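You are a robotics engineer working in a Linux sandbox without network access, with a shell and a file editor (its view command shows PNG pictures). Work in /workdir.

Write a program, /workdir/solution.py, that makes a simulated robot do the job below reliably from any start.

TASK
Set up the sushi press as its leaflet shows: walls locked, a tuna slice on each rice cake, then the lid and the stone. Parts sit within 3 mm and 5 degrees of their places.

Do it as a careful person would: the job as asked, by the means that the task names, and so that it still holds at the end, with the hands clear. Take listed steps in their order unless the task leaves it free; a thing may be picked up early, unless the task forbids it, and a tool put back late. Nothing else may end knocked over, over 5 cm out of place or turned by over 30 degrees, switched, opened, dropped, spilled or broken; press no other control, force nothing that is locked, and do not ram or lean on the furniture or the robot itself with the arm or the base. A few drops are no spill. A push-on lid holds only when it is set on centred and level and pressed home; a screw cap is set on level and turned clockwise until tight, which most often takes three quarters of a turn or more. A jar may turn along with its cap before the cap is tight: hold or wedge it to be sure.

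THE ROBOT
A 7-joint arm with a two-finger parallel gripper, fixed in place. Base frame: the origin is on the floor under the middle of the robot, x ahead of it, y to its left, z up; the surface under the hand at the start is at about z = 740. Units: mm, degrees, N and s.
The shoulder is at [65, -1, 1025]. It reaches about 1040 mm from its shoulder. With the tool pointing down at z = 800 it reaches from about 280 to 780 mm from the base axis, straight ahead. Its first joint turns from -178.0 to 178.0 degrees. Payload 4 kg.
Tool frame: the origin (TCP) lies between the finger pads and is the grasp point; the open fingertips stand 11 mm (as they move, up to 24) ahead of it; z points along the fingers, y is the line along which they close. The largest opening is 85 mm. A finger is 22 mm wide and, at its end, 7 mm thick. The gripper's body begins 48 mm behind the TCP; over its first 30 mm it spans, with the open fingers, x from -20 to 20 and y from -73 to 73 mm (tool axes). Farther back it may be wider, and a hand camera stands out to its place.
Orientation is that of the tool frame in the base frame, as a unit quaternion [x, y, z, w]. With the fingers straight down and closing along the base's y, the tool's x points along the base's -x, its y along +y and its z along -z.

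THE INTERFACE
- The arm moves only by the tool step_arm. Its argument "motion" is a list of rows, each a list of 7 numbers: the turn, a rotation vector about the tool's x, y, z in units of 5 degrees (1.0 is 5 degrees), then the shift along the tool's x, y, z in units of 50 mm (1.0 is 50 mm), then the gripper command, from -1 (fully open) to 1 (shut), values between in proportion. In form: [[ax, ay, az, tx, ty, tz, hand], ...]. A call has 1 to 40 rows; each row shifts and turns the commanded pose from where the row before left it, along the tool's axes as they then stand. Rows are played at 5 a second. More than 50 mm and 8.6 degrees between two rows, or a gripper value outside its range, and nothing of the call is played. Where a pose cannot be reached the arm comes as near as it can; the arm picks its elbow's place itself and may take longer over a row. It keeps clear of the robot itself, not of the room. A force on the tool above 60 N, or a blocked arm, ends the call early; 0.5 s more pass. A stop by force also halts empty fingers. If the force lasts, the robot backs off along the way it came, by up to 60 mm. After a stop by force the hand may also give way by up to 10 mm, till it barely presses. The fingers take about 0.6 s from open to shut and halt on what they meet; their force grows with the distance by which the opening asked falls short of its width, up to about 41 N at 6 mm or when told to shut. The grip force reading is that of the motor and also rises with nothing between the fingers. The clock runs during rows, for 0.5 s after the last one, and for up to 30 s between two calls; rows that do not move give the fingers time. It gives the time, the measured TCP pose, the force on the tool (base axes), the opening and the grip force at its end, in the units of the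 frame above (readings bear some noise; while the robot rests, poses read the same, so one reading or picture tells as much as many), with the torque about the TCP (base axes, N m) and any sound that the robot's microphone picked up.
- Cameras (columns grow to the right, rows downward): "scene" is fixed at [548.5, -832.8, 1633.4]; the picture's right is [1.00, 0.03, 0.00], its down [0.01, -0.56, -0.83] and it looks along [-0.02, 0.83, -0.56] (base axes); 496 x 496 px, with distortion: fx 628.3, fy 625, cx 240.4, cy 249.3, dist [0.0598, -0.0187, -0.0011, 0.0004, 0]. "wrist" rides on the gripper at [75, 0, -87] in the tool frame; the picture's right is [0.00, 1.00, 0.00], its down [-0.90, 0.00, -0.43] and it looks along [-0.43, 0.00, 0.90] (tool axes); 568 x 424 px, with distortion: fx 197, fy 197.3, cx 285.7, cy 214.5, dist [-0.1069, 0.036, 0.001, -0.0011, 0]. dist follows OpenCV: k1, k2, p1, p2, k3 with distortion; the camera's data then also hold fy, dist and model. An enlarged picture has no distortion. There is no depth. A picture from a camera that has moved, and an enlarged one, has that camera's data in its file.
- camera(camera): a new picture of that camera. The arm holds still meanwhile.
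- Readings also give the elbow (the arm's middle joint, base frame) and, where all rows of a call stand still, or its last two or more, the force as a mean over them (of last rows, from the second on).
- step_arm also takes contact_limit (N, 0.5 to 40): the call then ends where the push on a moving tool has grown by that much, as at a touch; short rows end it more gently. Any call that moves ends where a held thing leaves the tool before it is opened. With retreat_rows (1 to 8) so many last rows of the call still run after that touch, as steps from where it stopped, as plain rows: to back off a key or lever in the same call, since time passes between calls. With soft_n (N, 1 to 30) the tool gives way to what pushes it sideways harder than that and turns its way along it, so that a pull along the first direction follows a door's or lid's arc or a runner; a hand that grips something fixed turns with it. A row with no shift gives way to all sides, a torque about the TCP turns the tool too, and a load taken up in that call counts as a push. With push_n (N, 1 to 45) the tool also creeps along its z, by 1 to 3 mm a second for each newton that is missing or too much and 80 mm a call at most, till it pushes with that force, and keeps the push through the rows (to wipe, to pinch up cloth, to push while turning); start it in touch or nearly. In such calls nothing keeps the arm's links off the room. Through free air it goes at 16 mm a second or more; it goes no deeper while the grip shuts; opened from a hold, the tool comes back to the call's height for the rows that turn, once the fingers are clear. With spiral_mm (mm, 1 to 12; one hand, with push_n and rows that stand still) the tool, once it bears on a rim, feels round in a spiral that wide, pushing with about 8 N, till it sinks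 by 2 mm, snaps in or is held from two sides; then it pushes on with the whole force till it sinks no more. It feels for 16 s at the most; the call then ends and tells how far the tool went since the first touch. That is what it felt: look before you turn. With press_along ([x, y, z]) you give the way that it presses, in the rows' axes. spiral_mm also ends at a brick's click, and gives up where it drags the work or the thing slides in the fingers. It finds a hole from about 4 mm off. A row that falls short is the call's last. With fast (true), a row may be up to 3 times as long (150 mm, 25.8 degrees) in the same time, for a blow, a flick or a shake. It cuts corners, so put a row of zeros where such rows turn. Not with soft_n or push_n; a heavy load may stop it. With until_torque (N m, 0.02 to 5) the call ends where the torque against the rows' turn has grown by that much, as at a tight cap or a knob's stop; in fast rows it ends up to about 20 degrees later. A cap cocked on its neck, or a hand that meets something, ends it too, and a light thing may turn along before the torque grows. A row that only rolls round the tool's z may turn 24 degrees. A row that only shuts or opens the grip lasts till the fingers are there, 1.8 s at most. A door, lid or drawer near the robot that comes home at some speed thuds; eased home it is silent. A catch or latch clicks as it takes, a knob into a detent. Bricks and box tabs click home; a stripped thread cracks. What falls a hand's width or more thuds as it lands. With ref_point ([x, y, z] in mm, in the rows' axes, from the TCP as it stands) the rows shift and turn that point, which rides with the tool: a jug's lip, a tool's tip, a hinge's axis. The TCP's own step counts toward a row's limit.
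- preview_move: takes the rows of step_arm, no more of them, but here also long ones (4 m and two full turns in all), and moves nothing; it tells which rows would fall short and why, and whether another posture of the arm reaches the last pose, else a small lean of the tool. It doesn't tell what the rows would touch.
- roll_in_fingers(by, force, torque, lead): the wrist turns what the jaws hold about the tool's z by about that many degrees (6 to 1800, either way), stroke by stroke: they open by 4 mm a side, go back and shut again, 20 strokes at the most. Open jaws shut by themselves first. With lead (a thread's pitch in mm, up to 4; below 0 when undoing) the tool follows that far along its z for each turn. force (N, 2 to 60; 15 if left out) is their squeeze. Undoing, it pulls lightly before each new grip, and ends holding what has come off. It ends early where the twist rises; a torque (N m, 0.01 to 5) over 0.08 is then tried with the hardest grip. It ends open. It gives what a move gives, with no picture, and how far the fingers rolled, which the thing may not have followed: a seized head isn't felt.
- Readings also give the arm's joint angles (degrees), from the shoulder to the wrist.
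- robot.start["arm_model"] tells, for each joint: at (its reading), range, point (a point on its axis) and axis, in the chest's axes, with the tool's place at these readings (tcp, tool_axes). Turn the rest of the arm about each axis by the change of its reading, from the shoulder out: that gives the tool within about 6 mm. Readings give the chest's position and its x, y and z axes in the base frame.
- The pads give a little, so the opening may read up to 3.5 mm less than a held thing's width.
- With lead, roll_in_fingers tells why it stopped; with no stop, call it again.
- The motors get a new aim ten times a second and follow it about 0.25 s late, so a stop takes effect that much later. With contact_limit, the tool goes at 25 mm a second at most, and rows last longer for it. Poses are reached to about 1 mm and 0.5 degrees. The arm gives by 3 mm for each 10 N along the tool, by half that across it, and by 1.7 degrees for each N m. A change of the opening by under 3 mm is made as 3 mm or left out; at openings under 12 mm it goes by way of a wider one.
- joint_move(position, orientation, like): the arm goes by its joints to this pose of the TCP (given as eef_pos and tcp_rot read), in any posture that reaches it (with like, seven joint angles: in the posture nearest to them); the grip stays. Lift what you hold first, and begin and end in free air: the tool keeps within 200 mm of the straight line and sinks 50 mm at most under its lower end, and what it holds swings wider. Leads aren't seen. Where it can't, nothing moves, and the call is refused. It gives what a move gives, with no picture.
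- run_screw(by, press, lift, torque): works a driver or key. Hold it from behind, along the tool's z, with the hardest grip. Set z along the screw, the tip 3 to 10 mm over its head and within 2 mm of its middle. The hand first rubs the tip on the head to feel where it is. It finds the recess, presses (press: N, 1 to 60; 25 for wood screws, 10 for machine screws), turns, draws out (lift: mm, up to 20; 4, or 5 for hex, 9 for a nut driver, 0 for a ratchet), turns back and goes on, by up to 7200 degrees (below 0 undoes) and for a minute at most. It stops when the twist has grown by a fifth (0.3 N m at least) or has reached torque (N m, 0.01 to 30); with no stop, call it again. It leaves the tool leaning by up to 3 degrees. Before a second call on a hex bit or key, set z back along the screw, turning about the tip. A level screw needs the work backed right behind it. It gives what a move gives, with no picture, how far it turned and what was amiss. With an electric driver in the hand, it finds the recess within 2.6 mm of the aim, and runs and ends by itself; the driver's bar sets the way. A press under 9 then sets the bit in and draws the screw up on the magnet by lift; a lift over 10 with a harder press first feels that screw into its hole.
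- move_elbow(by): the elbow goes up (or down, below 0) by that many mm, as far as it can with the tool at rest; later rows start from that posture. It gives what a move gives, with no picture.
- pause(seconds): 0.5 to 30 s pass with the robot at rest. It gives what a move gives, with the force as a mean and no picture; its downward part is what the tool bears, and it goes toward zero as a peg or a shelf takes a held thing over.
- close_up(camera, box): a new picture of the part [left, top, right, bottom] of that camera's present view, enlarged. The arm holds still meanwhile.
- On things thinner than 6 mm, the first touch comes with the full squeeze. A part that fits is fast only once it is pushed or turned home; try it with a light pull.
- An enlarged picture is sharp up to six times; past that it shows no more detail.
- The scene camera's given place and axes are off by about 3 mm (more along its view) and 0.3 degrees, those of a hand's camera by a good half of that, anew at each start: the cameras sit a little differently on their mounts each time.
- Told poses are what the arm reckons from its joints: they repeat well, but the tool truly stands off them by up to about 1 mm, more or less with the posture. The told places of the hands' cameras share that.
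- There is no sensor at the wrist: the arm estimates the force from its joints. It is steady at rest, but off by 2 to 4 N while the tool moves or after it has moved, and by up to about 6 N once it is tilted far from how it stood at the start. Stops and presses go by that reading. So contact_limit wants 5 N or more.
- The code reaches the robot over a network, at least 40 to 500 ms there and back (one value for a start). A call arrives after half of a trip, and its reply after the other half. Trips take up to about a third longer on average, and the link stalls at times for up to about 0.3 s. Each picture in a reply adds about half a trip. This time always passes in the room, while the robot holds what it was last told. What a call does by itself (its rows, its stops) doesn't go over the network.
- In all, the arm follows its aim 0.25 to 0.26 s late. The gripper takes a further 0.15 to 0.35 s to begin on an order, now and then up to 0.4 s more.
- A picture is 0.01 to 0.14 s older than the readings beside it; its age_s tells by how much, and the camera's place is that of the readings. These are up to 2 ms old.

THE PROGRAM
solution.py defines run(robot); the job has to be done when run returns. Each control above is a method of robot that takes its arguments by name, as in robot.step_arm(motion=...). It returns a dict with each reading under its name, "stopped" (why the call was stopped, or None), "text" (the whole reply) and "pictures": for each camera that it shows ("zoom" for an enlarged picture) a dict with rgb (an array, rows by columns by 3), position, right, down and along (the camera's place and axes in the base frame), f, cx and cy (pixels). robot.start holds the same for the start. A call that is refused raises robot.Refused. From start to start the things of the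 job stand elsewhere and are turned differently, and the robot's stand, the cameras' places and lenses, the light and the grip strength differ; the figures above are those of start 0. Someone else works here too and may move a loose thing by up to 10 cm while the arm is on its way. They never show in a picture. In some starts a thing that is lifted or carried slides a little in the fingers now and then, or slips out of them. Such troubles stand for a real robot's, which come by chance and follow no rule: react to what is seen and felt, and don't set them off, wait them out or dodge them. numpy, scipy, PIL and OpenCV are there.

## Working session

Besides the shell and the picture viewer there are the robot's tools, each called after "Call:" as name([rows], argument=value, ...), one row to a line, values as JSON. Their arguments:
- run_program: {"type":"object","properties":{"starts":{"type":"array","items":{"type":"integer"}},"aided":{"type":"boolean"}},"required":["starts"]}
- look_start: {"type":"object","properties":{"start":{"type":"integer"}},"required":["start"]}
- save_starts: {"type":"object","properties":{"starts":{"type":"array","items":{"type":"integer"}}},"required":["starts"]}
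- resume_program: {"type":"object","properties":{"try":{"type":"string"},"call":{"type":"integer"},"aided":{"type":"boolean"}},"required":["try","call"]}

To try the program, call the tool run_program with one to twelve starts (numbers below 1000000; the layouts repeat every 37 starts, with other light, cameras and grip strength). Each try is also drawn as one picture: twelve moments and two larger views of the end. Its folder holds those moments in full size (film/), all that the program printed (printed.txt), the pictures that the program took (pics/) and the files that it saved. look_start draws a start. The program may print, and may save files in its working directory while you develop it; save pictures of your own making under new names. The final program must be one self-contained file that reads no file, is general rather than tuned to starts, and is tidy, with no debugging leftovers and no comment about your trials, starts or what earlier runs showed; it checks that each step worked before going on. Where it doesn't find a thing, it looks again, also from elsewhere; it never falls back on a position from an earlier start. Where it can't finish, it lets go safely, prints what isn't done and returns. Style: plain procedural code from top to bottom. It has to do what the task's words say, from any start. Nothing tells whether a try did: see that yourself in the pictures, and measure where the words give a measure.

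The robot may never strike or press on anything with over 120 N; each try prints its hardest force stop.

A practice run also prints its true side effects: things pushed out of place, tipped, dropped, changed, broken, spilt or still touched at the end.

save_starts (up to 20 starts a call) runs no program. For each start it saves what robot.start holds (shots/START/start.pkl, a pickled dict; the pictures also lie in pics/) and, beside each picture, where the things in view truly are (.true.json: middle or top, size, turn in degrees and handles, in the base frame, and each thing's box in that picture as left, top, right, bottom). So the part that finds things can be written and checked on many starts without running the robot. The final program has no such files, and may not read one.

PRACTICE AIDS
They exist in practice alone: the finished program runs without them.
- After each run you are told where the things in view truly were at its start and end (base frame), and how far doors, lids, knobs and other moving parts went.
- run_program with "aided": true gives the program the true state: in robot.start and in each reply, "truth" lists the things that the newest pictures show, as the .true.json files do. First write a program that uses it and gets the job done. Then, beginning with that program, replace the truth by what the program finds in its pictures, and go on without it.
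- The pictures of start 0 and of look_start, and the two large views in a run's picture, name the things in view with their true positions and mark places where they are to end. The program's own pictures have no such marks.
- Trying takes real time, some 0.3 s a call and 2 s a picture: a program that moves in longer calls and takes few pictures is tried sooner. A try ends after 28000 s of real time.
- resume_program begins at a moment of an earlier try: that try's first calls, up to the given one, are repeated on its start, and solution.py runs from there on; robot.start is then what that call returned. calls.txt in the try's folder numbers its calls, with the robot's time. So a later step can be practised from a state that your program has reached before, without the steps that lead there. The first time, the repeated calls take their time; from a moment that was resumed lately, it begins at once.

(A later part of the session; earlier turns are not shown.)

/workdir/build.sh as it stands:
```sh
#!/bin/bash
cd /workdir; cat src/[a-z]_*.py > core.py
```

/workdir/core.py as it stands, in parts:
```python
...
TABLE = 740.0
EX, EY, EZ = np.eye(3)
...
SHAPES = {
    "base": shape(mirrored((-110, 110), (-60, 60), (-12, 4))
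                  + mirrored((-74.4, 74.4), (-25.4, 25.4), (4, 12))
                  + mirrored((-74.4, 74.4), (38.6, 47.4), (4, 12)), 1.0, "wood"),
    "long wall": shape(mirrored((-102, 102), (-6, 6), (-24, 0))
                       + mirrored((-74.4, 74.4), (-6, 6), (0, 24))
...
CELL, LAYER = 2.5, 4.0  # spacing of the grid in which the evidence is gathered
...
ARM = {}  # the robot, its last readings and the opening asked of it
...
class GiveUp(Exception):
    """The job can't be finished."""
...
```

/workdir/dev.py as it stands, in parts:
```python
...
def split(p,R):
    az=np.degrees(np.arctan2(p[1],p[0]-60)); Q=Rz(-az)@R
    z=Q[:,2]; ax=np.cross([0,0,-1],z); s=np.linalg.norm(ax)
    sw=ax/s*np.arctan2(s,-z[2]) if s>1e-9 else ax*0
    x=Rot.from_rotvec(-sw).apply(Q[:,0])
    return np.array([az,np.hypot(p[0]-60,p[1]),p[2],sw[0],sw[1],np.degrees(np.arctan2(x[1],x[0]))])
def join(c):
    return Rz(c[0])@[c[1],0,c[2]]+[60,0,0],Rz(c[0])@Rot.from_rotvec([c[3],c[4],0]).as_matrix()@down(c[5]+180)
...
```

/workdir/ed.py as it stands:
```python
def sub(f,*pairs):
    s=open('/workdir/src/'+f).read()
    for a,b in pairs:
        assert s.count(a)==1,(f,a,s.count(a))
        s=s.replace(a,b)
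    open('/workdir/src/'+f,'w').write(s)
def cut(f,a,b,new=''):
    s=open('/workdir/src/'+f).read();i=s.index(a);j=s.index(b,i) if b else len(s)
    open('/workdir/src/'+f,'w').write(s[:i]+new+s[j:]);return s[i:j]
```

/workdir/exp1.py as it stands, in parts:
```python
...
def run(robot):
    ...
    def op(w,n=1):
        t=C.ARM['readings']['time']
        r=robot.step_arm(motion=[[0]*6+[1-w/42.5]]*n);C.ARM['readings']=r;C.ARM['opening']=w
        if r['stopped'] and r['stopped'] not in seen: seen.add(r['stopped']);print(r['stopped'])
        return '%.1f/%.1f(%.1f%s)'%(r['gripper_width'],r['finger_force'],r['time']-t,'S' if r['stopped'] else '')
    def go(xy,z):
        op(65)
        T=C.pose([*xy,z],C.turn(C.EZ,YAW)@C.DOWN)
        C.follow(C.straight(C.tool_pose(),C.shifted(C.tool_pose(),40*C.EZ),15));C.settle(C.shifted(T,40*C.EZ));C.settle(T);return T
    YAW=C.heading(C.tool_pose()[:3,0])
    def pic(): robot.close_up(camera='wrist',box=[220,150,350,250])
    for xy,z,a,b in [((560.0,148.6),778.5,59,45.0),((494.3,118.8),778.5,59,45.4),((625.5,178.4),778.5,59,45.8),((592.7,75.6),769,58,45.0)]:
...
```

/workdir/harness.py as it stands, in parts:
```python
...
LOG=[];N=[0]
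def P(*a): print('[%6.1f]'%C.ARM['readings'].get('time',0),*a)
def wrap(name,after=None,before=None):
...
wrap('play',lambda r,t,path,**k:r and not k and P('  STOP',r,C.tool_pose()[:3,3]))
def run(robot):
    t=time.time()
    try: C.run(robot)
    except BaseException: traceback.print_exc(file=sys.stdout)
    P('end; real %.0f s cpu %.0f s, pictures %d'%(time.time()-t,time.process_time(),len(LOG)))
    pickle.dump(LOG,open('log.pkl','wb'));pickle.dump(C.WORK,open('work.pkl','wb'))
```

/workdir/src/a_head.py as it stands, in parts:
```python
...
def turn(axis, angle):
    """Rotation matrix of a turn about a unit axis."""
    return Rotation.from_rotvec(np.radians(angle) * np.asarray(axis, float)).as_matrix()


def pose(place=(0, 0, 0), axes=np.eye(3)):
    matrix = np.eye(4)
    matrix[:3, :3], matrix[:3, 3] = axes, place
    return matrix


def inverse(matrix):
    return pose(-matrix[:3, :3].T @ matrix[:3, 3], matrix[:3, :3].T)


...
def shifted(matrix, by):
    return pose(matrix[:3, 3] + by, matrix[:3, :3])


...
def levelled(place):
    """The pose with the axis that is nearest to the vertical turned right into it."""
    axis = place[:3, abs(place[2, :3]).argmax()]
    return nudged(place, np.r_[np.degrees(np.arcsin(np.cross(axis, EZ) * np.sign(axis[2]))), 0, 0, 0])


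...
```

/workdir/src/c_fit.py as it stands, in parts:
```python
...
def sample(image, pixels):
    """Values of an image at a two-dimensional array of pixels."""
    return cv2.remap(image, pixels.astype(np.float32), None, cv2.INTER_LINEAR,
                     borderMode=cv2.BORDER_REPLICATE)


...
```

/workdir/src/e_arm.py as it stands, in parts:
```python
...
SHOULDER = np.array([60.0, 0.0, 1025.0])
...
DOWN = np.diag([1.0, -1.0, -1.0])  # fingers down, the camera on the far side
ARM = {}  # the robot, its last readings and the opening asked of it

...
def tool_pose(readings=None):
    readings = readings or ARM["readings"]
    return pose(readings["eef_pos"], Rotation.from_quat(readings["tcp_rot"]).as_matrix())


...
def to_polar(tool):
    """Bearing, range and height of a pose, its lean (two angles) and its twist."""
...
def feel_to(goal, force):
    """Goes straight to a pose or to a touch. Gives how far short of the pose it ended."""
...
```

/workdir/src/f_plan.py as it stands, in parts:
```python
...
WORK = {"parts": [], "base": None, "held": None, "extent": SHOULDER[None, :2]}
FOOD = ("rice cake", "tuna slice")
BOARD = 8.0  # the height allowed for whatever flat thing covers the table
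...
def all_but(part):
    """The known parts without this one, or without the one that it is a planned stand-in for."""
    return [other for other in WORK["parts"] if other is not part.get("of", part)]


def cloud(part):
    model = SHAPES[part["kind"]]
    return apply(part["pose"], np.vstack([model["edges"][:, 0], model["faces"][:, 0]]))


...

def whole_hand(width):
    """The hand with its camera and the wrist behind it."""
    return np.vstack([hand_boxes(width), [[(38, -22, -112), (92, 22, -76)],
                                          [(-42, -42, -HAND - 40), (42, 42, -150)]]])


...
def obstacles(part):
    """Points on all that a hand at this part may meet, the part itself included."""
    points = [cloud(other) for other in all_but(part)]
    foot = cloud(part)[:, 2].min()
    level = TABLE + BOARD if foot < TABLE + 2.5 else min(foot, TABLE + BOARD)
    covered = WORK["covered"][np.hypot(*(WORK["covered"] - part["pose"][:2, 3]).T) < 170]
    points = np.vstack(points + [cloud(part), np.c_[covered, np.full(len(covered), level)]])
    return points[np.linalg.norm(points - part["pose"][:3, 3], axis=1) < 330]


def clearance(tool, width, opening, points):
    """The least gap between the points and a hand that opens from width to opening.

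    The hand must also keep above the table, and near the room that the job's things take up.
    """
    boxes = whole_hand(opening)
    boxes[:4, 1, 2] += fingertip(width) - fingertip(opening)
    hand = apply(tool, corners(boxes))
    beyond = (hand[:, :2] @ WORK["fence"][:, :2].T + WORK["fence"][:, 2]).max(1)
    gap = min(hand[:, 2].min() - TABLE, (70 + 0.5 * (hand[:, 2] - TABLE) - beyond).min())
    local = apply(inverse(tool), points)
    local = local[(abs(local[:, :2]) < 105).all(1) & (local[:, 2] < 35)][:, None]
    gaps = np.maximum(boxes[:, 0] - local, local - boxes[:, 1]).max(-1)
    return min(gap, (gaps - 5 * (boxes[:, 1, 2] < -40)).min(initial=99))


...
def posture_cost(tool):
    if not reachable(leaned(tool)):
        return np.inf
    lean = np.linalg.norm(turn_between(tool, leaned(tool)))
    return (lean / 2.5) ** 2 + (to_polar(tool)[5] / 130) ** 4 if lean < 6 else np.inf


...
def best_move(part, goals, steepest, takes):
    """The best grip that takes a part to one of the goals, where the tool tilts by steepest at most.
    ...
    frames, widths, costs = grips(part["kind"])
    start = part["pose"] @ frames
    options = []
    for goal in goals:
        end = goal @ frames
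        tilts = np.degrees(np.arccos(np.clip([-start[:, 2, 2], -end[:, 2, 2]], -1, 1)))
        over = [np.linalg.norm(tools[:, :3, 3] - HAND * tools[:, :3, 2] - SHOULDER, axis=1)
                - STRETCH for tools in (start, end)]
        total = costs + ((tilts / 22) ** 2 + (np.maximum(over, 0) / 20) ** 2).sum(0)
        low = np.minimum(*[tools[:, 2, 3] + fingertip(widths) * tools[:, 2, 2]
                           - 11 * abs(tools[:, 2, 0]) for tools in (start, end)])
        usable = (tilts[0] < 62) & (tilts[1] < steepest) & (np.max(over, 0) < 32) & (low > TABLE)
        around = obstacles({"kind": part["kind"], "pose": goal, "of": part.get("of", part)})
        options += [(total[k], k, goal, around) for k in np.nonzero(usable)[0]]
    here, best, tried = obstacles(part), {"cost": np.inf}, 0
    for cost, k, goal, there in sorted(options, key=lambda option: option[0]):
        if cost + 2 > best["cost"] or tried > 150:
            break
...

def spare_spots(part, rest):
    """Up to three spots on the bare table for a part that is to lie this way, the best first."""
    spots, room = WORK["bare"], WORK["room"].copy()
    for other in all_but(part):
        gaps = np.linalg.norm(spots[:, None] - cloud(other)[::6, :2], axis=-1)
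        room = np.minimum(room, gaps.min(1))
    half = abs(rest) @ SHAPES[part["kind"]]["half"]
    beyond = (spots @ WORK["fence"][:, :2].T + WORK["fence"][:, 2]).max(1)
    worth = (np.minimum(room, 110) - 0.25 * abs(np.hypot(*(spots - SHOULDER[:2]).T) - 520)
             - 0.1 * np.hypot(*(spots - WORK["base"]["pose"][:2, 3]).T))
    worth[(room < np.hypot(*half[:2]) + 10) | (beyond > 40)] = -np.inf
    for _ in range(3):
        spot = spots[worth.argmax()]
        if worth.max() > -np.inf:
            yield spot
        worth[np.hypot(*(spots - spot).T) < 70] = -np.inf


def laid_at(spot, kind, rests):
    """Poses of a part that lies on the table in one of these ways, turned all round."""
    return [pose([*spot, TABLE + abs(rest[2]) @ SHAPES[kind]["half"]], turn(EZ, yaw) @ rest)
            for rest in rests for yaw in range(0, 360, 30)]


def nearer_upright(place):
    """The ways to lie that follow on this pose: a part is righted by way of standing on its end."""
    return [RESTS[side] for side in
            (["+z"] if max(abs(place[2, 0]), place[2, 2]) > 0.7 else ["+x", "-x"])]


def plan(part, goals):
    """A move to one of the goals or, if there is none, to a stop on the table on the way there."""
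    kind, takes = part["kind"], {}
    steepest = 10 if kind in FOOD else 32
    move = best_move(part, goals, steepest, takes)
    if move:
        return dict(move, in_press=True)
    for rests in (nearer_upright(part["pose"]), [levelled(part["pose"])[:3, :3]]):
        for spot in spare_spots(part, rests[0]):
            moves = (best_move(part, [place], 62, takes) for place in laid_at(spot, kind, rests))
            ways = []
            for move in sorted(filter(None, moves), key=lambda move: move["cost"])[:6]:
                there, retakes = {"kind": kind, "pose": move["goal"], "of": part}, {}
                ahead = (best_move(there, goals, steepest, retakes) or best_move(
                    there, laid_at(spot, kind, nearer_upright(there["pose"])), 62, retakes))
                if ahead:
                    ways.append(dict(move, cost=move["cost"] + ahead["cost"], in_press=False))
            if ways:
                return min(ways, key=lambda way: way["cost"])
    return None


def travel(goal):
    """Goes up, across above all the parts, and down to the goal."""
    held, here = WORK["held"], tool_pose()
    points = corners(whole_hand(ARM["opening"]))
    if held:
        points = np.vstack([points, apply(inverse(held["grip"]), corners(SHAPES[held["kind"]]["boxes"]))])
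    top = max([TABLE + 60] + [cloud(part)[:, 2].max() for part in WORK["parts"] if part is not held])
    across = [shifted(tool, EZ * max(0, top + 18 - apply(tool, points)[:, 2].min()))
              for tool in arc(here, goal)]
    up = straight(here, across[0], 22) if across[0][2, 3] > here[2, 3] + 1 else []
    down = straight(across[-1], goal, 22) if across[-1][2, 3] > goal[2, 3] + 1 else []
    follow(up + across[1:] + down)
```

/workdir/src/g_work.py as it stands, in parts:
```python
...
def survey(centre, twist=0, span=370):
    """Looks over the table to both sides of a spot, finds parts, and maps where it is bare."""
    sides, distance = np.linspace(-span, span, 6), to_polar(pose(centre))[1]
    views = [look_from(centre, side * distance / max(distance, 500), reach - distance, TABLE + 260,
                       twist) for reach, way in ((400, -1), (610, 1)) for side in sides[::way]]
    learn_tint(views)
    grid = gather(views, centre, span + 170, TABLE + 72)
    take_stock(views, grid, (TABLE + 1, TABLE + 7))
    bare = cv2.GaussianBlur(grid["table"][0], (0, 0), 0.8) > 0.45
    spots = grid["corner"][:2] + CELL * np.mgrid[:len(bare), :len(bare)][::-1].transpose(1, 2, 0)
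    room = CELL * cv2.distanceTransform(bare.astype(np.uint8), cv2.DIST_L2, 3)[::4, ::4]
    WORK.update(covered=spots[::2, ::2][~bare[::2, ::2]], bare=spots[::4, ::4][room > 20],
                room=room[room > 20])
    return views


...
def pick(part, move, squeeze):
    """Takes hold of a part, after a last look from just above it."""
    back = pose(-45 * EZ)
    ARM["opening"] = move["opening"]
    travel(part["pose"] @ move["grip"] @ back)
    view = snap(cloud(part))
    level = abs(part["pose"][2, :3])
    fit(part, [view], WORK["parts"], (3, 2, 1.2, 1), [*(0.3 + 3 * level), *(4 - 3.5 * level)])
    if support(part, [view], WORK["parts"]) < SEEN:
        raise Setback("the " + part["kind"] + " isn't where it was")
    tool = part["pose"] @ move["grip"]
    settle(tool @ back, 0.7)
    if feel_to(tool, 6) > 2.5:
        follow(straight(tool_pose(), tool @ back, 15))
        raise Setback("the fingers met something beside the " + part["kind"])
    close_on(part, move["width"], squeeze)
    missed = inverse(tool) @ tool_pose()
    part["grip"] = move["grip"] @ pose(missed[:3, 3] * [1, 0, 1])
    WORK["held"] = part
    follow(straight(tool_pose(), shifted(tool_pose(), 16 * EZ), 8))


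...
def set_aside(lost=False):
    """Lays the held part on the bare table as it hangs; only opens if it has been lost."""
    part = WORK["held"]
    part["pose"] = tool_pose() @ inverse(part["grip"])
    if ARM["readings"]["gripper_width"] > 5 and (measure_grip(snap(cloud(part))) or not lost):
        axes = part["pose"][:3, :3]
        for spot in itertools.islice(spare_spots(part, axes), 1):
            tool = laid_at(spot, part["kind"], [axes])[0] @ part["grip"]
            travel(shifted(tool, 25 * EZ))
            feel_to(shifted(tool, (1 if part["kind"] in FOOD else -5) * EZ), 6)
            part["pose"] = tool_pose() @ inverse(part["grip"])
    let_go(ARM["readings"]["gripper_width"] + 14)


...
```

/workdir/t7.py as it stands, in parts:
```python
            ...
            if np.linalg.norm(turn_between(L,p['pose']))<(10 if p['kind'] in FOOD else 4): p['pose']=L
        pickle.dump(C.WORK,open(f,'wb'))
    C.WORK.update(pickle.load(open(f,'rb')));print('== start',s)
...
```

```bash
cd /workdir && python3 - <<'EOF'
from ed import *
cut('f_plan.py','def spare_spots(','def nearer_upright','''def spare_places(part, turns):
    """Sets of poses, with these axes, that put a part on the bare table: one set for each spot."""
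    bare, spots = WORK["bare"].astype(np.uint8), WORK["spots"]
    for other in all_but(part):
        outline = np.int32((cloud(other)[:, :2] - spots[0, 0]) / CELL)
        cv2.fillConvexPoly(bare, cv2.convexHull(outline), 0)
    room = CELL * cv2.distanceTransform(bare, cv2.DIST_L2, 3)
    worth = (np.minimum(room, 110) - 0.25 * abs(np.linalg.norm(spots - SHOULDER[:2], axis=-1) - 520)
             - 0.1 * np.linalg.norm(spots - WORK["base"]["pose"][:2, 3], axis=-1))
    worth[(room < 25) | (beyond_fence(spots) > 40)] = -np.inf
    while worth.max() > -np.inf:
        spot, places = spots.reshape(-1, 2)[worth.argmax()], []
        for axes in turns:
            place = pose([*spot, TABLE + abs(axes[2]) @ SHAPES[part["kind"]]["half"]], axes)
            foot = (cloud({"kind": part["kind"], "pose": place})[None, :, :2] - spots[0, 0]) / CELL
            if sample(room, foot).min() > 12:
                places.append(place)
        worth[np.linalg.norm(spots - spot, axis=-1) < (70 if places else 25)] = -np.inf
        if places:
            yield places


def all_round(rests):
    return [turn(EZ, yaw) @ rest for rest in rests for yaw in range(0, 360, 30)]


''')
cut('f_plan.py','def plan(','def travel(','''def plan(part, goals):
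    """A move to one of the goals or, if there is none, to a stop on the table on the way there."""
    kind, takes = part["kind"], {}
    steepest = 10 if kind in FOOD else 47
    move = best_move(part, goals, steepest, takes)
    if move:
        return dict(move, in_press=True)
    for rests in (nearer_upright(part["pose"]), [levelled(part["pose"])[:3, :3]]):
        for places in itertools.islice(spare_places(part, all_round(rests)), 3):
            moves = filter(None, (best_move(part, [place], 62, takes) for place in places))
            ways = []
            for move in sorted(moves, key=lambda move: move["cost"])[:6]:
                there, retakes = {"kind": kind, "pose": move["goal"], "of": part}, {}
                onward = spare_places(there, all_round(nearer_upright(there["pose"])))
                ahead = best_move(there, goals, steepest, retakes)
                cost = ahead["cost"] if ahead else 8 + (
                    best_move(there, next(onward, []), 62, retakes) or {"cost": np.inf})["cost"]
                ways.append(dict(move, cost=move["cost"] + cost, in_press=False))
            best = min(ways, key=lambda way: way["cost"], default=None)
            if best and best["cost"] < np.inf:
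                return best
    return None


''')
sub('f_plan.py',('''    beyond = (hand[:, :2] @ WORK["fence"][:, :2].T + WORK["fence"][:, 2]).max(1)
    gap = min(hand[:, 2].min() - TABLE, (70 + 0.5 * (hand[:, 2] - TABLE) - beyond).min())
''','''    gap = min(hand[:, 2].min() - TABLE,
              (70 + 0.5 * (hand[:, 2] - TABLE) - beyond_fence(hand[:, :2])).min())
'''),('def whole_hand(width):','''def beyond_fence(spots):
    return (spots @ WORK["fence"][:, :2].T + WORK["fence"][:, 2]).max(-1)


def whole_hand(width):'''),
('''    level = TABLE + BOARD if foot < TABLE + 2.5 else min(foot, TABLE + BOARD)
''','''    level = TABLE + BOARD if foot < TABLE + 2 else min(foot, TABLE + BOARD)
'''),
('''        total = costs + ((tilts / 22) ** 2 + (np.maximum(over, 0) / 20) ** 2).sum(0)
''','''        aslant = np.degrees(np.arccos(-end[:, 2, :3] @ SIGHT)) - 26
        total = (costs + ((tilts / 22) ** 2 + (np.maximum(over, 0) / 20) ** 2).sum(0)
                 + (np.maximum(aslant, 0) / 18) ** 2)
'''))
sub('e_arm.py',('ARM = {}','SIGHT = np.array([-0.43, 0, 0.9])  # where the hand\'s camera looks, in the tool frame\nARM = {}'))
sub('g_work.py',('''    room = CELL * cv2.distanceTransform(bare.astype(np.uint8), cv2.DIST_L2, 3)[::4, ::4]
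    WORK.update(covered=spots[::2, ::2][~bare[::2, ::2]], bare=spots[::4, ::4][room > 20],
                room=room[room > 20])
''','''    WORK.update(spots=spots, bare=bare, covered=spots[::2, ::2][~bare[::2, ::2]])
'''),('''        axes = part["pose"][:3, :3]
        for spot in itertools.islice(spare_spots(part, axes), 1):
            tool = laid_at(spot, part["kind"], [axes])[0] @ part["grip"]
            travel(shifted(tool, 25 * EZ))
            feel_to(shifted(tool, (1 if part["kind"] in FOOD else -5) * EZ), 6)
            part["pose"] = tool_pose() @ inverse(part["grip"])
''','''        places = next(spare_places(part, all_round([levelled(part["pose"])[:3, :3]])), [part["from"]])
        tool = min((place @ part["grip"] for place in places),
                   key=lambda tool: (posture_cost(tool), abs(to_polar(tool)[5])))
        travel(shifted(tool, 25 * EZ))
        feel_to(shifted(tool, (1 if part["kind"] in FOOD else -5) * EZ), 6)
        part["pose"] = tool_pose() @ inverse(part["grip"])
'''),('''    part["grip"] = move["grip"] @ pose(missed[:3, 3] * [1, 0, 1])
''','''    part["grip"], part["from"] = move["grip"] @ pose(missed[:3, 3] * [1, 0, 1]), part["pose"]
'''))
s=open('t7.py').read()
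s=s.replace("        pickle.dump(C.WORK","            if p['kind'] in FOOD: p['pose'][2,3]=744+SHAPES[p['kind']]['half'][2]\n        pickle.dump(C.WORK")
open('t7.py','w').write(s)
EOF
./build.sh; rm /tmp/work*.pkl
export OMP_NUM_THREADS=1 OPENBLAS_NUM_THREADS=1; (timeout 550 python3 t7.py 0 2 3 7 8 9 > /tmp/o1 2>&1 & timeout 550 python3 t7.py 11 19 22 23 31 34 > /tmp/o2 2>&1; wait); cat /tmp/o1 /tmp/o2 | sed 's/  */ /g'
```

```text
== start 0
 2 short wall up [-0. 1. 0.] cpu 1.6 cost 25.4 w 48 o 66 r 60 lift 0 [ 53 627 765 33 -18 -119] > [ 37 632 805 21 -48 23]
 2 short wall up [-0.1 -0. 1. ] cpu 0.0 cost 2.8 w 12 o 30 r 24 lift 0 [ 82 618 797 -5 5 46] > [ 47 516 806 0 0 94]
 3 short wall up [-1. 0. 0.] cpu 0.1 cost 11.7 w 12 o 30 r 24 lift 0 [ 40 640 789 -42 -16 110] > [ 46 355 807 -45 -4 -85]
== start 2
== start 3
== start 7
 3 short wall up [0. 1. 0.] cpu 2.4 cost 28.8 w 48 o 60 r 60 lift 0 [ 40 336 769 -27 26 47] > [-25 589 791 22 -48 25]
 3 short wall up [-1. 0. 0.] cpu 0.2 cost 15.5 w 12 o 30 r 24 lift 0 [-22 596 798 -49 -19 -68] > [-29 375 808 25 28 -41]
== start 8
== start 9
 3 short wall up [0.1 1. 0. ] cpu 1.4 cost 27.1 w 48 o 66 r 60 lift 0 [ 77 636 765 4 -24 -171] > [ 27 504 787 33 -50 33]
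 3 short wall up [1. 0. 0.] cpu 0.0 cost 11.0 w 12 o 30 r 24 lift 0 [ 26 535 789 37 25 -56] > [ 42 546 807 37 -25 56]
== start 11
== start 19
== start 22
 1 long wall up [-0. 1. -0.] cpu 1.0 cost 27.7 w 48 o 56 r 60 lift 0 [ 64 730 766 37 -4 -95] > [ 44 410 878 -50 -15 -74]
 1 long wall up [-1. 0. 0.] cpu 0.0 cost 11.1 w 12 o 30 r 24 lift 0 [ 42 442 849 -14 43 18] > [ 38 620 807 45 -4 84]
== start 23
 1 long wall up [-0. 1. 0.] cpu 0.5 cost 30.7 w 48 o 66 r 60 lift 0 [ 55 758 766 29 -6 -101] > [ 13 504 792 17 -57 17]
 1 long wall up [-1. 0. 0.] cpu 0.0 cost 11.3 w 12 o 30 r 24 lift 0 [ 17 517 849 -44 -10 103] > [ 24 611 807 -18 -41 -24]
 7 tuna slice up [-0. 0. 1.] cpu 0.1 cost 9.6 w 46 o 64 r 58 lift 0 [ 6 776 771 5 -6 41] > [ 26 630 811 7 -3 64]
== start 31
 0 long wall up [ 0. -0. 1.] cpu 2.4 cost 7.7 w 12 o 24 r 24 lift 0 [ -1 480 816 7 0 90] > [-23 388 822 4 -6 30]
== start 34
 1 long wall up [0. 1. 0.] cpu 1.3 cost 26.0 w 48 o 66 r 60 lift 0 [ 64 708 765 37 -4 -96] > [ 4 505 816 -29 -43 -34]
 1 long wall up [-1. 0. 0.] cpu 0.0 cost 11.1 w 12 o 30 r 24 lift 0 [ 5 538 849 -37 26 55] > [ 27 533 807 -44 -11 -76]
 9 tuna slice up [0. 0. 1.] cpu 0.1 cost 9.3 w 46 o 64 r 58 lift 17 [ 6 781 771 2 -7 17] > [ 20 517 828 3 -7 21]
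```

```bash
cd /workdir && python3 - <<'EOF'
s=open('harness.py').read()
if 'LIMIT' not in s:
    s=s.replace("def run(robot):",'''LIMIT=[5]
def limit(c):
    LIMIT[0]-=1
    if LIMIT[0]<0: raise C.GiveUp('harness limit')
wrap('look_near',None,limit)
def run(robot):''')
    s=s.replace("def P(*a): print(","OUT=open('log.txt','w',buffering=1)\nimport builtins\ndef print(*a,**k): builtins.print(*a,file=OUT)\nC.print=lambda *a:(print(*a),builtins.print('[%.0f]'%C.ARM['readings'].get('time',0),str(' '.join(map(str,a)))[:90]))\ndef P(*a): print(")
    open('harness.py','w').write(s)
EOF
cat solution.py; cat > lg.sh <<'EOF'
#!/bin/bash
# lg.sh run-prefix [grep-pattern]
for d in /workdir/runs/$1*; do echo "== $(basename $d)"; grep -v '^       ' $d/log.txt | grep -E "${2:-.}" | sed 's/  */ /g; s/stopped in row/stop/; s/the force on the tool changed.*/force/; s/; the commanded pose.*//; s/joints.*//' | cut -c1-${3:-170}; done
EOF
chmod +x lg.sh
```

```text
import sys; sys.path.insert(0,'/workdir')
from harness import run
```

Call:
run_program(starts=[1])

```text
start 1: the program ran to its end; ended at 461 s after 328 calls; force stops 0; side effects: none; picture: runs/015_start1/film.png
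truly, at the start (base frame, mm): press base middle [476.0, 390.0, 752.0], turned -48.0 degrees; long press wall middle [294.0, 577.0, 772.0], turned -47.0 degrees; short press wall middle [188.0, 559.0, 772.0], turned -47.0 degrees; long press wall middle [261.0, 546.0, 772.0], turned -47.0 degrees; short press wall middle [269.0, 472.0, 772.0], turned -47.0 degrees; rice cake middle [494.0, 118.0, 754.0], turned -66.0 degrees; tuna slice middle [527.0, 46.0, 749.0], turned -66.0 degrees; rice cake middle [560.0, 148.0, 754.0], turned -66.0 degrees; tuna slice middle [593.0, 75.0, 749.0], turned -66.0 degrees; rice cake middle [625.0, 178.0, 754.0], turned -66.0 degrees; tuna slice middle [658.0, 105.0, 749.0], turned -66.0 degrees; press lid middle [61.0, 507.0, 765.0], turned 125.0 degrees; press stone middle [254.0, 390.0, 770.0], turned -14.0 degrees; draining board middle [221.0, 509.0, 747.0], turned -47.0 degrees; grinder nut middle [13.0, 734.0, 893.0], turned -45.0 degrees; grinder head middle [13.0, 734.0, 865.0], turned -45.0 degrees
truly, at the end (base frame, mm): press base middle [477.0, 391.0, 752.0], turned -48.0 degrees; long press wall middle [501.0, 412.0, 780.0], turned -49.0 degrees; short press wall middle [530.0, 330.0, 780.0], turned -138.0 degrees; long press wall middle [453.0, 370.0, 780.0], turned -49.0 degrees; short press wall middle [424.0, 452.0, 780.0], turned -138.0 degrees; rice cake middle [511.0, 355.0, 774.0], turned -48.0 degrees; tuna slice middle [527.0, 46.0, 749.0], turned -66.0 degrees; rice cake middle [477.0, 392.0, 774.0], turned 41.0 degrees; tuna slice middle [593.0, 75.0, 749.0], turned -66.0 degrees; rice cake middle [444.0, 429.0, 774.0], turned -48.0 degrees; tuna slice middle [658.0, 105.0, 749.0], turned -66.0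 degrees; press lid middle [61.0, 507.0, 765.0], turned 125.0 degrees; press stone middle [254.0, 390.0, 770.0], turned -14.0 degrees; draining board middle [221.0, 509.0, 747.0], turned -47.0 degrees; grinder nut middle [13.0, 734.0, 893.0], turned -45.0 degrees; grinder head middle [13.0, 734.0, 865.0], turned -45.0 degrees
[206] Trying again: the rice cake doesn't show in the fingers
[250] Trying again: stopped in row 9: the held thing left the tool; the commanded pose is now th
[347] Trying again: the rice cake doesn't show in the fingers
[452] Stopped: no loose rice cake is to be seen
[452] Not done: rice cake, tuna slice, tuna slice, tuna slice, lid, stone
```

```bash
cd /workdir && ./lg.sh 015 | sed -n '38,120p'
```

```text
[ 161.4] plan True cpu 0.0 cost 2.4 width 12 open 30 release 24 lift 0.0 grip [-0. 0. 26.5] from [ 77. 575. 799. 0. 0. 56.] to [ 35. 575. 806. 0. 0. 6.]
[ 169.1] feel short -0.63 side [-0.1 0.4 0.63] F [0.1, 0.5, 1.0] 
[ 169.1] hover [187.6 560.6 772.43] yaw 133.03 tilt 0.00 s0.95 
[ 170.5] opening 0 -> 12.0 35.5
[ 177.2] in hand True s0.92 slid(tool) [ 0.32 0.15 -0.11] [0.06 0.22 0.1 ] w 12.0 f 36.0 
[ 177.2] press True [476.75 391.84 752.04] yaw 131.43 tilt 0.00 s0.94
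[ 183.7] feel short 3.40 side [-0.05 0.5 -3.4 ] F [-1.8, -1.3, 6.6] 
[ 185.4] opening 24 -> 23.5 0.0
[ 186.8] press True [477.11 391.98 752.01] yaw 131.71 tilt 0.00 s0.93
[ 186.8] SITS 3 short wall True rel [-81.22 1.13 28.3 ] rot [ 0.18 0.1 -89.98] s0.94
[ 190.6] inspect rice cake True [560.32 149.06 755.49] yaw 24.70 tilt 0.00 s0.95
[ 190.6] plan True cpu 0.1 cost 6.1 width 47 open 65 release 59 lift 0.0 grip [ 0. 0. 24.18] from [ 17. 522. 780. -0. -0. -82.] to [ 43. 572. 798. 0. -0. -2.]
[ 197.4] feel short -0.22 side [-0.22 0.78 0.22] F [0.3, -1.2, 0.8] 
[ 197.4] hover [559.68 149.08 755.44] yaw 24.57 tilt 0.00 s0.90 
[ 198.9] opening 45.8 -> 46.8 0.9
[ 206.3] in hand False s0.01 slid(tool) [0. 0. 0.] [0. 0. 0.] w 46.5 f 0.1 
Trying again: the rice cake doesn't show in the fingers
[ 206.3] in hand False s0.01 slid(tool) [0. 0. 0.] [0. 0. 0.] w 46.5 f 0.1 
[ 211.4] feel short -0.16 side [-0.02 -0.16 0.16] F [0.3, -1.4, 0.5] 
[ 212.6] opening 60.5 -> 61.3 0.0
[ 222.2] press True [477.79 393.81 752.01] yaw 131.36 tilt 0.00 s0.89
[ 222.2] look_near [346.43 272.31 750.85] cpu 2
[ 222.2] missing []
[ 227.7] inspect rice cake True [539.52 261.11 758.39] yaw 163.85 tilt 13.57 s0.89
[ 227.7] plan True cpu 0.0 cost 6.3 width 47 open 65 release 59 lift 0.0 grip [ 0. 0. 24.18] from [ 28. 550. 782. 8. 11. 46.] to [ 43. 574. 798. 0. 0. -2.]
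[ 237.0] feel short 0.27 side [-0.13 0.2 -0.24] F [0.2, -1.2, -0.3] 
[ 237.0] hover [540.78 260.61 758.06] yaw 164.36 tilt 13.58 s0.80 
[ 238.2] opening 45.1 -> 45.6 0.8
[ 243.2] in hand True s0.73 slid(tool) [ 0.22 -0.03 0.16] [ 0. -0.02 -0.01] w 45.6 f 0.8 
[ 243.2] press True [476.95 391.68 752.01] yaw 131.57 tilt 0.00 s0.90
Trying again: stop 9: the held thing left the tool
[ 249.7] in hand True s0.54 slid(tool) [0.15 0. 0.16] [ 0. 0.05 -0. ] w 45.6 f 1.2 
[ 254.7] feel short 0.51 side [-0.06 -0.24 -0.52] F [0.4, -1.7, 0.1] 
[ 256.0] opening 59.6 -> 59.6 0.1
[ 265.9] press True [477.35 393.29 751.92] yaw 131.57 tilt 0.00 s0.94
[ 265.9] look_near [361.42 257.42 751.52] cpu 2
[ 265.9] missing []
[ 271.1] inspect rice cake True [361.5 257.63 750.54] yaw 41.33 tilt 0.00 s0.95
[ 271.1] plan True cpu 0.0 cost 6.1 width 47 open 65 release 59 lift 0.0 grip [ 0. 0. 24.18] from [ 41. 397. 775. 0. -0. -89.] to [ 43. 573. 798. 0. -0. -2.]
[ 279.3] feel short -0.51 side [0.35 0.02 0.51] F [0.0, -0.7, 1.7] 
[ 279.3] hover [360.45 258.22 750.53] yaw 41.45 tilt 0.00 s0.90 
[ 280.6] opening 44.4 -> 44.8 0.7
[ 287.8] in hand True s0.82 slid(tool) [0.7 0.03 0.45] [ 0.01 -0.08 0. ] w 44.8 f 0.8 
[ 287.8] press True [477.18 392.04 752.02] yaw 131.78 tilt 0.00 s0.93
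[ 293.9] feel short 0.47 side [ 0.1 -0.41 -0.46] F [0.6, -1.0, 0.8] 
[ 295.1] opening 59.0 -> 58.8 0.1
[ 296.5] press True [477.45 392.41 752.03] yaw 131.88 tilt 0.00 s0.88
[ 296.5] SITS 4 rice cake True rel [-0.02 -0.18 22.16] rot [-0.01 0. -0.27] s0.88
[ 301.5] inspect rice cake True [625.85 178.83 754.89] yaw 114.54 tilt 0.00 s0.94
[ 301.5] plan True cpu 1.0 cost 7.4 width 47 open 65 release 59 lift 29.1 grip [ 0. 0. 24.18] from [ 18. 593. 779. -0. -0. 7.] to [ 48. 576. 827. 0. -0. -6.]
[ 311.2] feel short 0.08 side [ 0.43 -0.15 -0.09] F [0.5, -0.5, 1.1] 
[ 311.2] hover [625.33 178.45 754.84] yaw 114.55 tilt 0.00 s0.90 
[ 312.5] opening 45.8 -> 45.9 0.5
[ 319.3] in hand True s0.79 slid(tool) [0.5 0.01 0.95] [ 0.01 0.45 -0.01] w 45.9 f 1.3 
[ 319.3] press True [477.05 392.17 752.08] yaw 131.59 tilt 0.00 s0.84
[ 324.2] feel short -0.61 side [ 0.1 -0.12 0.6 ] F [0.7, -1.1, 0.7] 
[ 325.4] opening 59.0 -> 59.1 0.2
[ 326.9] press True [477.51 392.95 752.01] yaw 131.56 tilt 0.00 s0.81
[ 326.9] SITS 5 rice cake True rel [49.52 0.7 22.24] rot [-0.02 -0.03 0.28] s0.93
[ 331.7] inspect rice cake True [494.76 119.23 755.11] yaw 24.44 tilt 0.00 s0.92
[ 331.7] plan True cpu 1.0 cost 7.4 width 47 open 65 release 59 lift 29.0 grip [-0. 0. 24.18] from [ 15. 451. 779. -0. -0. 9.] to [ 38. 574. 827. -0. -0. 3.]
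[ 339.5] feel short -0.36 side [0.32 1.02 0.35] F [-0.4, -1.1, 1.8] 
[ 339.5] hover [494.53 118.62 755.07] yaw 24.53 tilt 0.00 s0.92 
[ 340.8] opening 45.8 -> 46.5 0.9
[ 347.0] in hand False s0.11 slid(tool) [0. 0. 0.] [0. 0. 0.] w 45.9 f 0.1 
Trying again: the rice cake doesn't show in the fingers
[ 347.0] in hand False s0.06 slid(tool) [0. 0. 0.] [0. 0. 0.] w 45.9 f 0.1 
[ 352.1] feel short 0.07 side [ 0.18 -0.34 -0.07] F [-1.2, 0.3, -0.1] 
[ 353.3] opening 59.9 -> 59.9 0.1
[ 363.1] press True [477.76 393.65 752. ] yaw 131.47 tilt 0.00 s0.85
[ 363.1] look_near [356.31 265.17 751.08] cpu 1
[ 363.1] missing ['rice cake']
[ 387.7] missing ['rice cake']
[ 418.5] missing ['rice cake']
[ 452.4] missing ['rice cake']
Stopped: no loose rice cake is to be seen
Not done: rice cake, tuna slice, tuna slice, tuna slice, lid, stone
[ 460.8] end; real 370 s cpu 55 s, pictures 113
```

```bash
cd /workdir
python3 - <<'EOF'
s=open('exp1.py').read()
i=s.index("    def pic()")
s=s[:i]+'''    for xy,z,a,b in [((560.0,148.6),778.5,48.0,44.4),((494.3,118.8),778.5,47.3,44.0),((625.5,178.4),778.5,48.8,44.4),((592.7,75.6),769,47.8,44.5)]:
        T=go(xy,z);print('==',xy,a,b,file=out)
        for k in range(36 if z>770 else 20): op(56);print(op(a),op(b),op(b,1),file=out)
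    op(65);out.close()
'''
open('exp1.py','w').write(s)
EOF
cp exp1.py solution.py
```

```text
(no output)
```

Call:
resume_program(try="010_start1", call=125)

```text
start 1: the program ran to its end; ended at 816 s after 553 calls; force stops 0; side effects: none; picture: runs/016_start1/film.png
truly, at the start (base frame, mm): press base middle [476.0, 390.0, 752.0], turned -48.0 degrees; long press wall middle [294.0, 577.0, 772.0], turned -47.0 degrees; short press wall middle [188.0, 559.0, 772.0], turned -47.0 degrees; long press wall middle [261.0, 546.0, 772.0], turned -47.0 degrees; short press wall middle [269.0, 472.0, 772.0], turned -47.0 degrees; rice cake middle [494.0, 118.0, 754.0], turned -66.0 degrees; tuna slice middle [527.0, 46.0, 749.0], turned -66.0 degrees; rice cake middle [560.0, 148.0, 754.0], turned -66.0 degrees; tuna slice middle [593.0, 75.0, 749.0], turned -66.0 degrees; rice cake middle [625.0, 178.0, 754.0], turned -66.0 degrees; tuna slice middle [658.0, 105.0, 749.0], turned -66.0 degrees; press lid middle [61.0, 507.0, 765.0], turned 125.0 degrees; press stone middle [254.0, 390.0, 770.0], turned -14.0 degrees; draining board middle [221.0, 509.0, 747.0], turned -47.0 degrees; grinder nut middle [13.0, 734.0, 893.0], turned -45.0 degrees; grinder head middle [13.0, 734.0, 865.0], turned -45.0 degrees
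truly, at the end (base frame, mm): press base middle [476.0, 390.0, 752.0], turned -49.0 degrees; long press wall middle [500.0, 411.0, 780.0], turned -49.0 degrees; short press wall middle [529.0, 329.0, 780.0], turned -139.0 degrees; long press wall middle [452.0, 369.0, 780.0], turned -49.0 degrees; short press wall middle [422.0, 451.0, 780.0], turned -139.0 degrees; rice cake middle [495.0, 119.0, 754.0], turned -65.0 degrees; tuna slice middle [527.0, 46.0, 749.0], turned -66.0 degrees; rice cake middle [559.0, 147.0, 754.0], turned -66.0 degrees; tuna slice middle [593.0, 75.0, 749.0], turned -65.0 degrees; rice cake middle [625.0, 179.0, 754.0], turned -66.0 degrees; tuna slice middle [658.0, 105.0, 749.0], turned -66.0 degrees; press lid middle [61.0, 507.0, 765.0], turned 125.0 degrees; press stone middle [254.0, 390.0, 770.0], turned -14.0 degrees; sushi plate middle [576.0, 112.0, 744.0], turned -66.0 degrees; press leaflet middle [874.0, 387.0, 873.0], turned -45.0 degrees
stopped in row 1: the held thing left the tool; the commanded pose is now the measured one
```

```bash
cd /workdir && cp solution_harness.py solution.py; python3 - <<'EOF'
import glob,cv2,os,re
f=sorted(glob.glob('runs/*/log.txt'))[-1]
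for l in open(f):
    p=l.split()
    if p[0]=='==': print('\n',l.strip())
    else: print(p[0].split('/')[0][1:]+':'+re.sub(r'\(1\.[0-5]\)','',p[1])+('>'+p[2] if 'S' in p[2] or abs(float(p[2].split('/')[0])-float(p[1].split('/')[0]))>.7 else ''),end=' ')
EOF
```

```text
 == (560.0, 148.6) 48.0 44.4
8.4:44.8/1.1 8.4:45.1/1.1 7.9:43.1/1.8 7.9:44.8/1.2 8.4:44.8/0.8 7.9:43.1/2.8 7.9:44.8/1.4 8.4:45.1/1.3 7.9:43.1/2.4 7.9:44.8/1.1 8.4:44.8/1.2 7.9:43.7/1.6 8.4:44.8/0.7 7.9:43.1/2.1 8.4:44.8/1.9 8.4:44.8/1.2 7.9:43.7/2.4 8.4:45.1/1.5 7.9:43.7/2.0 8.4:44.8/0.8 7.9:43.1/2.2 8.4:44.8/1.3 8.7:45.1/0.7 7.9:43.7/1.6 8.7:42.3/22.1>45.9/0.1(0.8S) 7.9:43.7/2.0 8.4:44.8/1.0 7.9:43.1/1.8 8.4:44.8/1.7 8.7:39.2/14.1(1.6)>45.1/1.5(0.6S) 7.9:43.7/2.6 8.4:44.8/0.8 7.6:42.3/3.5 7.9:44.5/2.1 8.4:44.8/0.7 7.6:42.3/3.0 
 == (494.3, 118.8) 47.3 44.0
7.3:44.5/1.5 7.6:43.1/2.5 6.8:44.5/1.5 7.3:42.0/3.9 7.6:44.5/0.8 7.3:44.8/1.6 7.6:43.1/1.6 6.8:44.5/1.4 7.3:42.0/4.3 7.6:44.5/1.6 7.3:44.8/1.3 7.6:43.1/2.4 7.3:44.5/1.4 7.6:43.1/2.7 6.8:44.5/1.7 7.3:42.0/3.6 7.6:44.5/1.8 7.3:44.8/0.6 7.6:43.1/2.2 7.3:44.5/0.8 7.6:43.1/3.0 7.9:44.5/1.0 7.3:42.0/5.1>51.5/2.4(0.7S) 7.3:44.8/1.5 7.6:43.1/2.4 6.8:44.5/1.5 7.3:42.8/1.9 7.6:44.5/0.9 7.3:44.8/1.7 7.6:44.0/1.1 7.3:44.5/1.2 7.6:43.1/2.4 7.3:44.5/1.2 7.6:43.1/2.5 6.8:44.5/1.7 7.3:44.5/1.4 
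 == (625.5, 178.4) 48.8 44.4
9.3:44.8/1.4 8.7:44.8/1.2 8.7:43.1/2.5 9.3:44.8/1.6 8.7:42.8/5.9>42.0/3.3(0.8) 8.7:43.7/1.9 8.4:44.8/1.5 8.7:43.7/2.1 9.3:44.8/1.1 8.7:42.8/5.6 9.3:44.5/1.6 9.6:44.8/1.0 8.7:42.3/4.9 9.3:44.5/1.3 8.4:44.8/1.4 8.7:43.7/2.4 9.3:44.8/0.9 8.7:42.3/4.5 8.7:44.0/1.7 8.7:43.1/2.6 9.3:44.5/0.9 8.4:44.8/1.3 8.7:43.7/2.6 9.6:44.8/1.0 8.7:43.1/2.2 9.3:44.8/0.9 8.7:45.1/1.6 8.7:43.7/2.4 9.3:44.8/1.1 8.7:43.1/7.4>42.3/3.5(0.8) 9.3:44.5/1.1 8.4:44.8/1.6 8.7:42.3/4.5 9.3:44.5/1.6 8.4:44.8/1.0 8.7:43.1/2.0 
 == (592.7, 75.6) 47.8 44.5
7.9:44.5/4.6 7.9:44.5/4.9 7.9:44.5/4.9 7.9:44.5/4.8 7.9:44.5/5.1 7.9:44.5/5.5 7.9:45.6/1.2 8.4:45.1/2.1 7.9:44.5/5.2 7.9:44.5/4.4 7.9:44.5/4.9 7.9:44.5/5.4 7.9:44.5/4.9 7.9:44.5/5.0 7.9:44.5/5.1 7.9:44.5/5.3 7.9:44.5/5.4 7.9:44.5/4.6 7.9:44.5/5.1 7.9:44.5/5.6 
```

```bash
cd /workdir && python3 - <<'EOF'
s=open('exp1.py').read()
i=s.index("    for xy,z,a,b")
s=s[:i]+'''    for xy,z,a,b in [((560.0,148.6),778.5,47.0,45.6),((494.3,118.8),778.5,46.6,45.3),((625.5,178.4),778.5,47.4,45.8),((592.7,75.6),769,46.8,45.4)]:
        T=go(xy,z);print('==',xy,a,b,file=out)
        for k in range(40 if z>770 else 20): op(62 if k%2 else 57);print(op(a),op(b),op(b,1),file=out)
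    op(65);out.close()
'''
open('exp1.py','w').write(s)
EOF
cp exp1.py solution.py
```

```text
(no output)
```

Call:
resume_program(try="010_start1", call=125)

```text
start 1: the program ran to its end; ended at 813 s after 600 calls; force stops 0; side effects: none; picture: runs/017_start1/film.png
truly, at the start (base frame, mm): press base middle [476.0, 390.0, 752.0], turned -48.0 degrees; long press wall middle [294.0, 577.0, 772.0], turned -47.0 degrees; short press wall middle [188.0, 559.0, 772.0], turned -47.0 degrees; long press wall middle [261.0, 546.0, 772.0], turned -47.0 degrees; short press wall middle [269.0, 472.0, 772.0], turned -47.0 degrees; rice cake middle [494.0, 118.0, 754.0], turned -66.0 degrees; tuna slice middle [527.0, 46.0, 749.0], turned -66.0 degrees; rice cake middle [560.0, 148.0, 754.0], turned -66.0 degrees; tuna slice middle [593.0, 75.0, 749.0], turned -66.0 degrees; rice cake middle [625.0, 178.0, 754.0], turned -66.0 degrees; tuna slice middle [658.0, 105.0, 749.0], turned -66.0 degrees; press lid middle [61.0, 507.0, 765.0], turned 125.0 degrees; press stone middle [254.0, 390.0, 770.0], turned -14.0 degrees; draining board middle [221.0, 509.0, 747.0], turned -47.0 degrees; grinder nut middle [13.0, 734.0, 893.0], turned -45.0 degrees; grinder head middle [13.0, 734.0, 865.0], turned -45.0 degrees
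truly, at the end (base frame, mm): press base middle [476.0, 390.0, 752.0], turned -49.0 degrees; long press wall middle [500.0, 411.0, 780.0], turned -49.0 degrees; short press wall middle [529.0, 329.0, 780.0], turned -139.0 degrees; long press wall middle [452.0, 369.0, 780.0], turned -49.0 degrees; short press wall middle [422.0, 451.0, 780.0], turned -139.0 degrees; rice cake middle [495.0, 119.0, 754.0], turned -66.0 degrees; tuna slice middle [527.0, 46.0, 749.0], turned -66.0 degrees; rice cake middle [559.0, 148.0, 754.0], turned -66.0 degrees; tuna slice middle [592.0, 75.0, 749.0], turned -66.0 degrees; rice cake middle [625.0, 178.0, 754.0], turned -66.0 degrees; tuna slice middle [658.0, 105.0, 749.0], turned -66.0 degrees; press lid middle [61.0, 507.0, 765.0], turned 125.0 degrees; press stone middle [254.0, 390.0, 770.0], turned -14.0 degrees; sushi plate middle [576.0, 112.0, 744.0], turned -66.0 degrees; press leaflet middle [874.0, 387.0, 873.0], turned -45.0 degrees
stopped in row 1: the held thing left the tool; the commanded pose is now the measured one
```

```bash
cd /workdir && cp solution_harness.py solution.py; python3 - <<'EOF'
import glob,cv2,os,re
f=sorted(glob.glob('runs/*/log.txt'))[-1]
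for l in open(f):
    p=l.split()
    if p[0]=='==': print('\n',l.strip())
    else: print(p[0].split('/')[0][1:]+':'+re.sub(r'\(1\.[0-5]\)','',p[1])[1:]+('>'+p[2] if 'S' in p[2] or abs(float(p[2].split('/')[0])-float(p[1].split('/')[0]))>.7 else ''),end=' ')
EOF
```

```text
 == (560.0, 148.6) 47.0 45.6
7.3:7.3/0.0(0.8) 7.3:7.3/0.0(0.9) 7.3:7.3/0.0(0.8) 7.3:7.3/0.0(0.9) 7.3:7.3/0.1(0.8) 7.3:7.3/0.0(0.8) 7.3:7.3/0.0(0.9) 7.3:7.3/0.1(0.9) 7.3:7.3/0.0(0.9) 7.3:7.3/0.1(0.8) 7.3:7.3/0.0(0.9) 7.3:7.3/0.1(0.8) 7.3:7.3/0.0(0.9) 7.3:7.3/0.1(0.8) 7.3:7.3/0.1(0.8) 7.3:7.3/0.1(0.8) 7.3:7.3/0.1(0.9) 7.3:7.3/0.1(0.9) 7.3:7.3/0.1(0.8) 7.3:7.3/0.1(0.8) 7.3:7.3/0.1(0.8) 7.3:7.3/0.1(0.8) 7.3:7.3/0.0(0.9) 7.3:7.3/0.0(0.8) 7.3:7.3/0.0(0.8) 7.3:7.3/0.0(0.8) 7.3:7.3/0.0(0.9) 7.3:7.3/0.0(0.8) 7.3:7.3/0.0(0.9) 7.3:7.3/0.0(0.8) 7.3:7.3/0.0(0.9) 7.3:7.3/0.1(0.9) 7.3:7.3/0.1(0.8) 7.3:7.3/0.1(0.8) 7.3:7.3/0.0(0.9) 7.3:7.3/0.1(0.9) 7.3:7.3/0.0(0.8) 7.3:7.3/0.0(0.8) 7.3:7.3/0.1(0.8) 7.3:7.3/0.1(0.9) 
 == (494.3, 118.8) 46.6 45.3
6.5:5.9/0.9 6.8:5.6/0.4(1.9S) 6.8:5.6/1.4(1.8) 6.8:5.6/0.0(1.8S) 6.8:9.3/0.1(1.4S)>45.6/0.3(0.8) 6.8:5.6/0.1(2.0S) 6.8:2.4/2.5(1.2S)>45.6/0.8(0.9) 6.8:5.1/1.2(1.2S) 7.3:7.3/0.0(0.9) 7.3:7.3/0.1(0.8) 7.3:7.3/0.2(0.9) 7.3:7.3/0.1(0.8) 7.3:7.3/0.0(0.9) 7.3:7.3/0.1(0.8) 7.3:7.3/0.0(0.8) 7.3:7.3/0.1(0.8) 7.3:7.3/0.1(0.8) 7.3:7.3/0.1(0.9) 7.3:7.3/0.1(0.8) 7.3:7.3/0.0(0.8) 7.3:7.3/0.0(0.9) 7.3:7.3/0.0(0.8) 7.3:7.3/0.0(0.9) 7.3:7.3/0.0(0.9) 7.3:7.3/0.0(0.9) 7.3:7.3/0.0(0.9) 7.3:7.3/0.2(0.8) 7.3:7.3/0.1(0.9) 7.3:7.3/0.0(0.8) 7.3:7.3/0.0(0.9) 7.3:7.3/0.0(0.8) 7.3:7.3/0.0(0.8) 7.3:7.3/0.1(0.9) 7.3:7.3/0.0(0.8) 7.3:7.3/0.1(0.9) 7.3:7.3/0.0(0.9) 7.3:7.3/0.1(0.8) 7.3:7.3/0.0(0.9) 7.3:7.3/0.1(0.8) 7.3:7.3/0.1(0.8) 
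 == (625.5, 178.4) 47.4 45.8
7.3:7.3/0.1(0.9) 7.3:7.3/0.1(0.8) 7.3:7.3/0.1(0.8) 7.3:7.3/0.0(0.9) 7.3:7.3/0.0(0.8) 7.3:7.3/0.0(0.8) 7.3:7.3/0.1(0.8) 7.3:7.3/0.1(0.8) 7.3:7.3/0.0(0.8) 7.3:7.3/0.1(0.9) 7.3:7.3/0.1(0.8) 7.3:7.3/0.0(0.8) 7.3:7.3/0.0(0.8) 7.3:7.3/0.0(0.8) 7.3:7.3/0.1(0.9) 7.3:7.3/0.1(0.8) 7.3:7.3/0.1(0.9) 7.3:7.3/0.2(0.8) 7.3:7.3/0.1(0.9) 7.3:7.3/0.0(0.8) 7.3:7.3/0.0(0.8) 7.3:7.3/0.1(0.8) 7.3:7.3/0.0(0.8) 7.3:7.3/0.0(0.8) 7.3:7.3/0.0(0.8) 7.3:7.3/0.0(0.8) 7.3:7.3/0.1(0.8) 7.3:7.3/0.1(0.8) 7.3:7.3/0.0(0.9) 7.3:7.3/0.1(0.8) 7.3:7.3/0.1(0.8) 7.3:7.3/0.1(0.8) 7.3:7.3/0.0(0.9) 7.3:7.3/0.1(0.8) 7.3:7.3/0.0(0.9) 7.3:7.3/0.0(0.8) 7.3:7.3/0.0(0.8) 7.3:7.3/0.0(0.8) 7.3:7.3/0.0(0.9) 7.3:7.3/0.1(0.8) 
 == (592.7, 75.6) 46.8 45.4
7.3:7.3/0.2(0.9) 7.3:7.3/0.0(0.8) 7.3:7.3/0.1(0.9) 7.3:7.3/0.1(0.8) 7.3:7.3/0.1(0.8) 7.3:7.3/0.0(0.9) 7.3:7.3/0.1(0.9) 7.3:7.3/0.1(0.8) 7.3:7.3/0.1(0.8) 7.3:7.3/0.0(0.8) 7.3:7.3/0.0(0.8) 7.3:7.3/0.1(0.8) 7.3:7.3/0.1(0.8) 7.3:7.3/0.0(0.9) 7.3:7.3/0.1(0.8) 7.3:7.3/0.0(0.9) 7.3:7.3/0.0(0.8) 7.3:7.3/0.1(0.8) 7.3:7.3/0.1(0.9) 7.3:7.3/0.1(0.9) 
```

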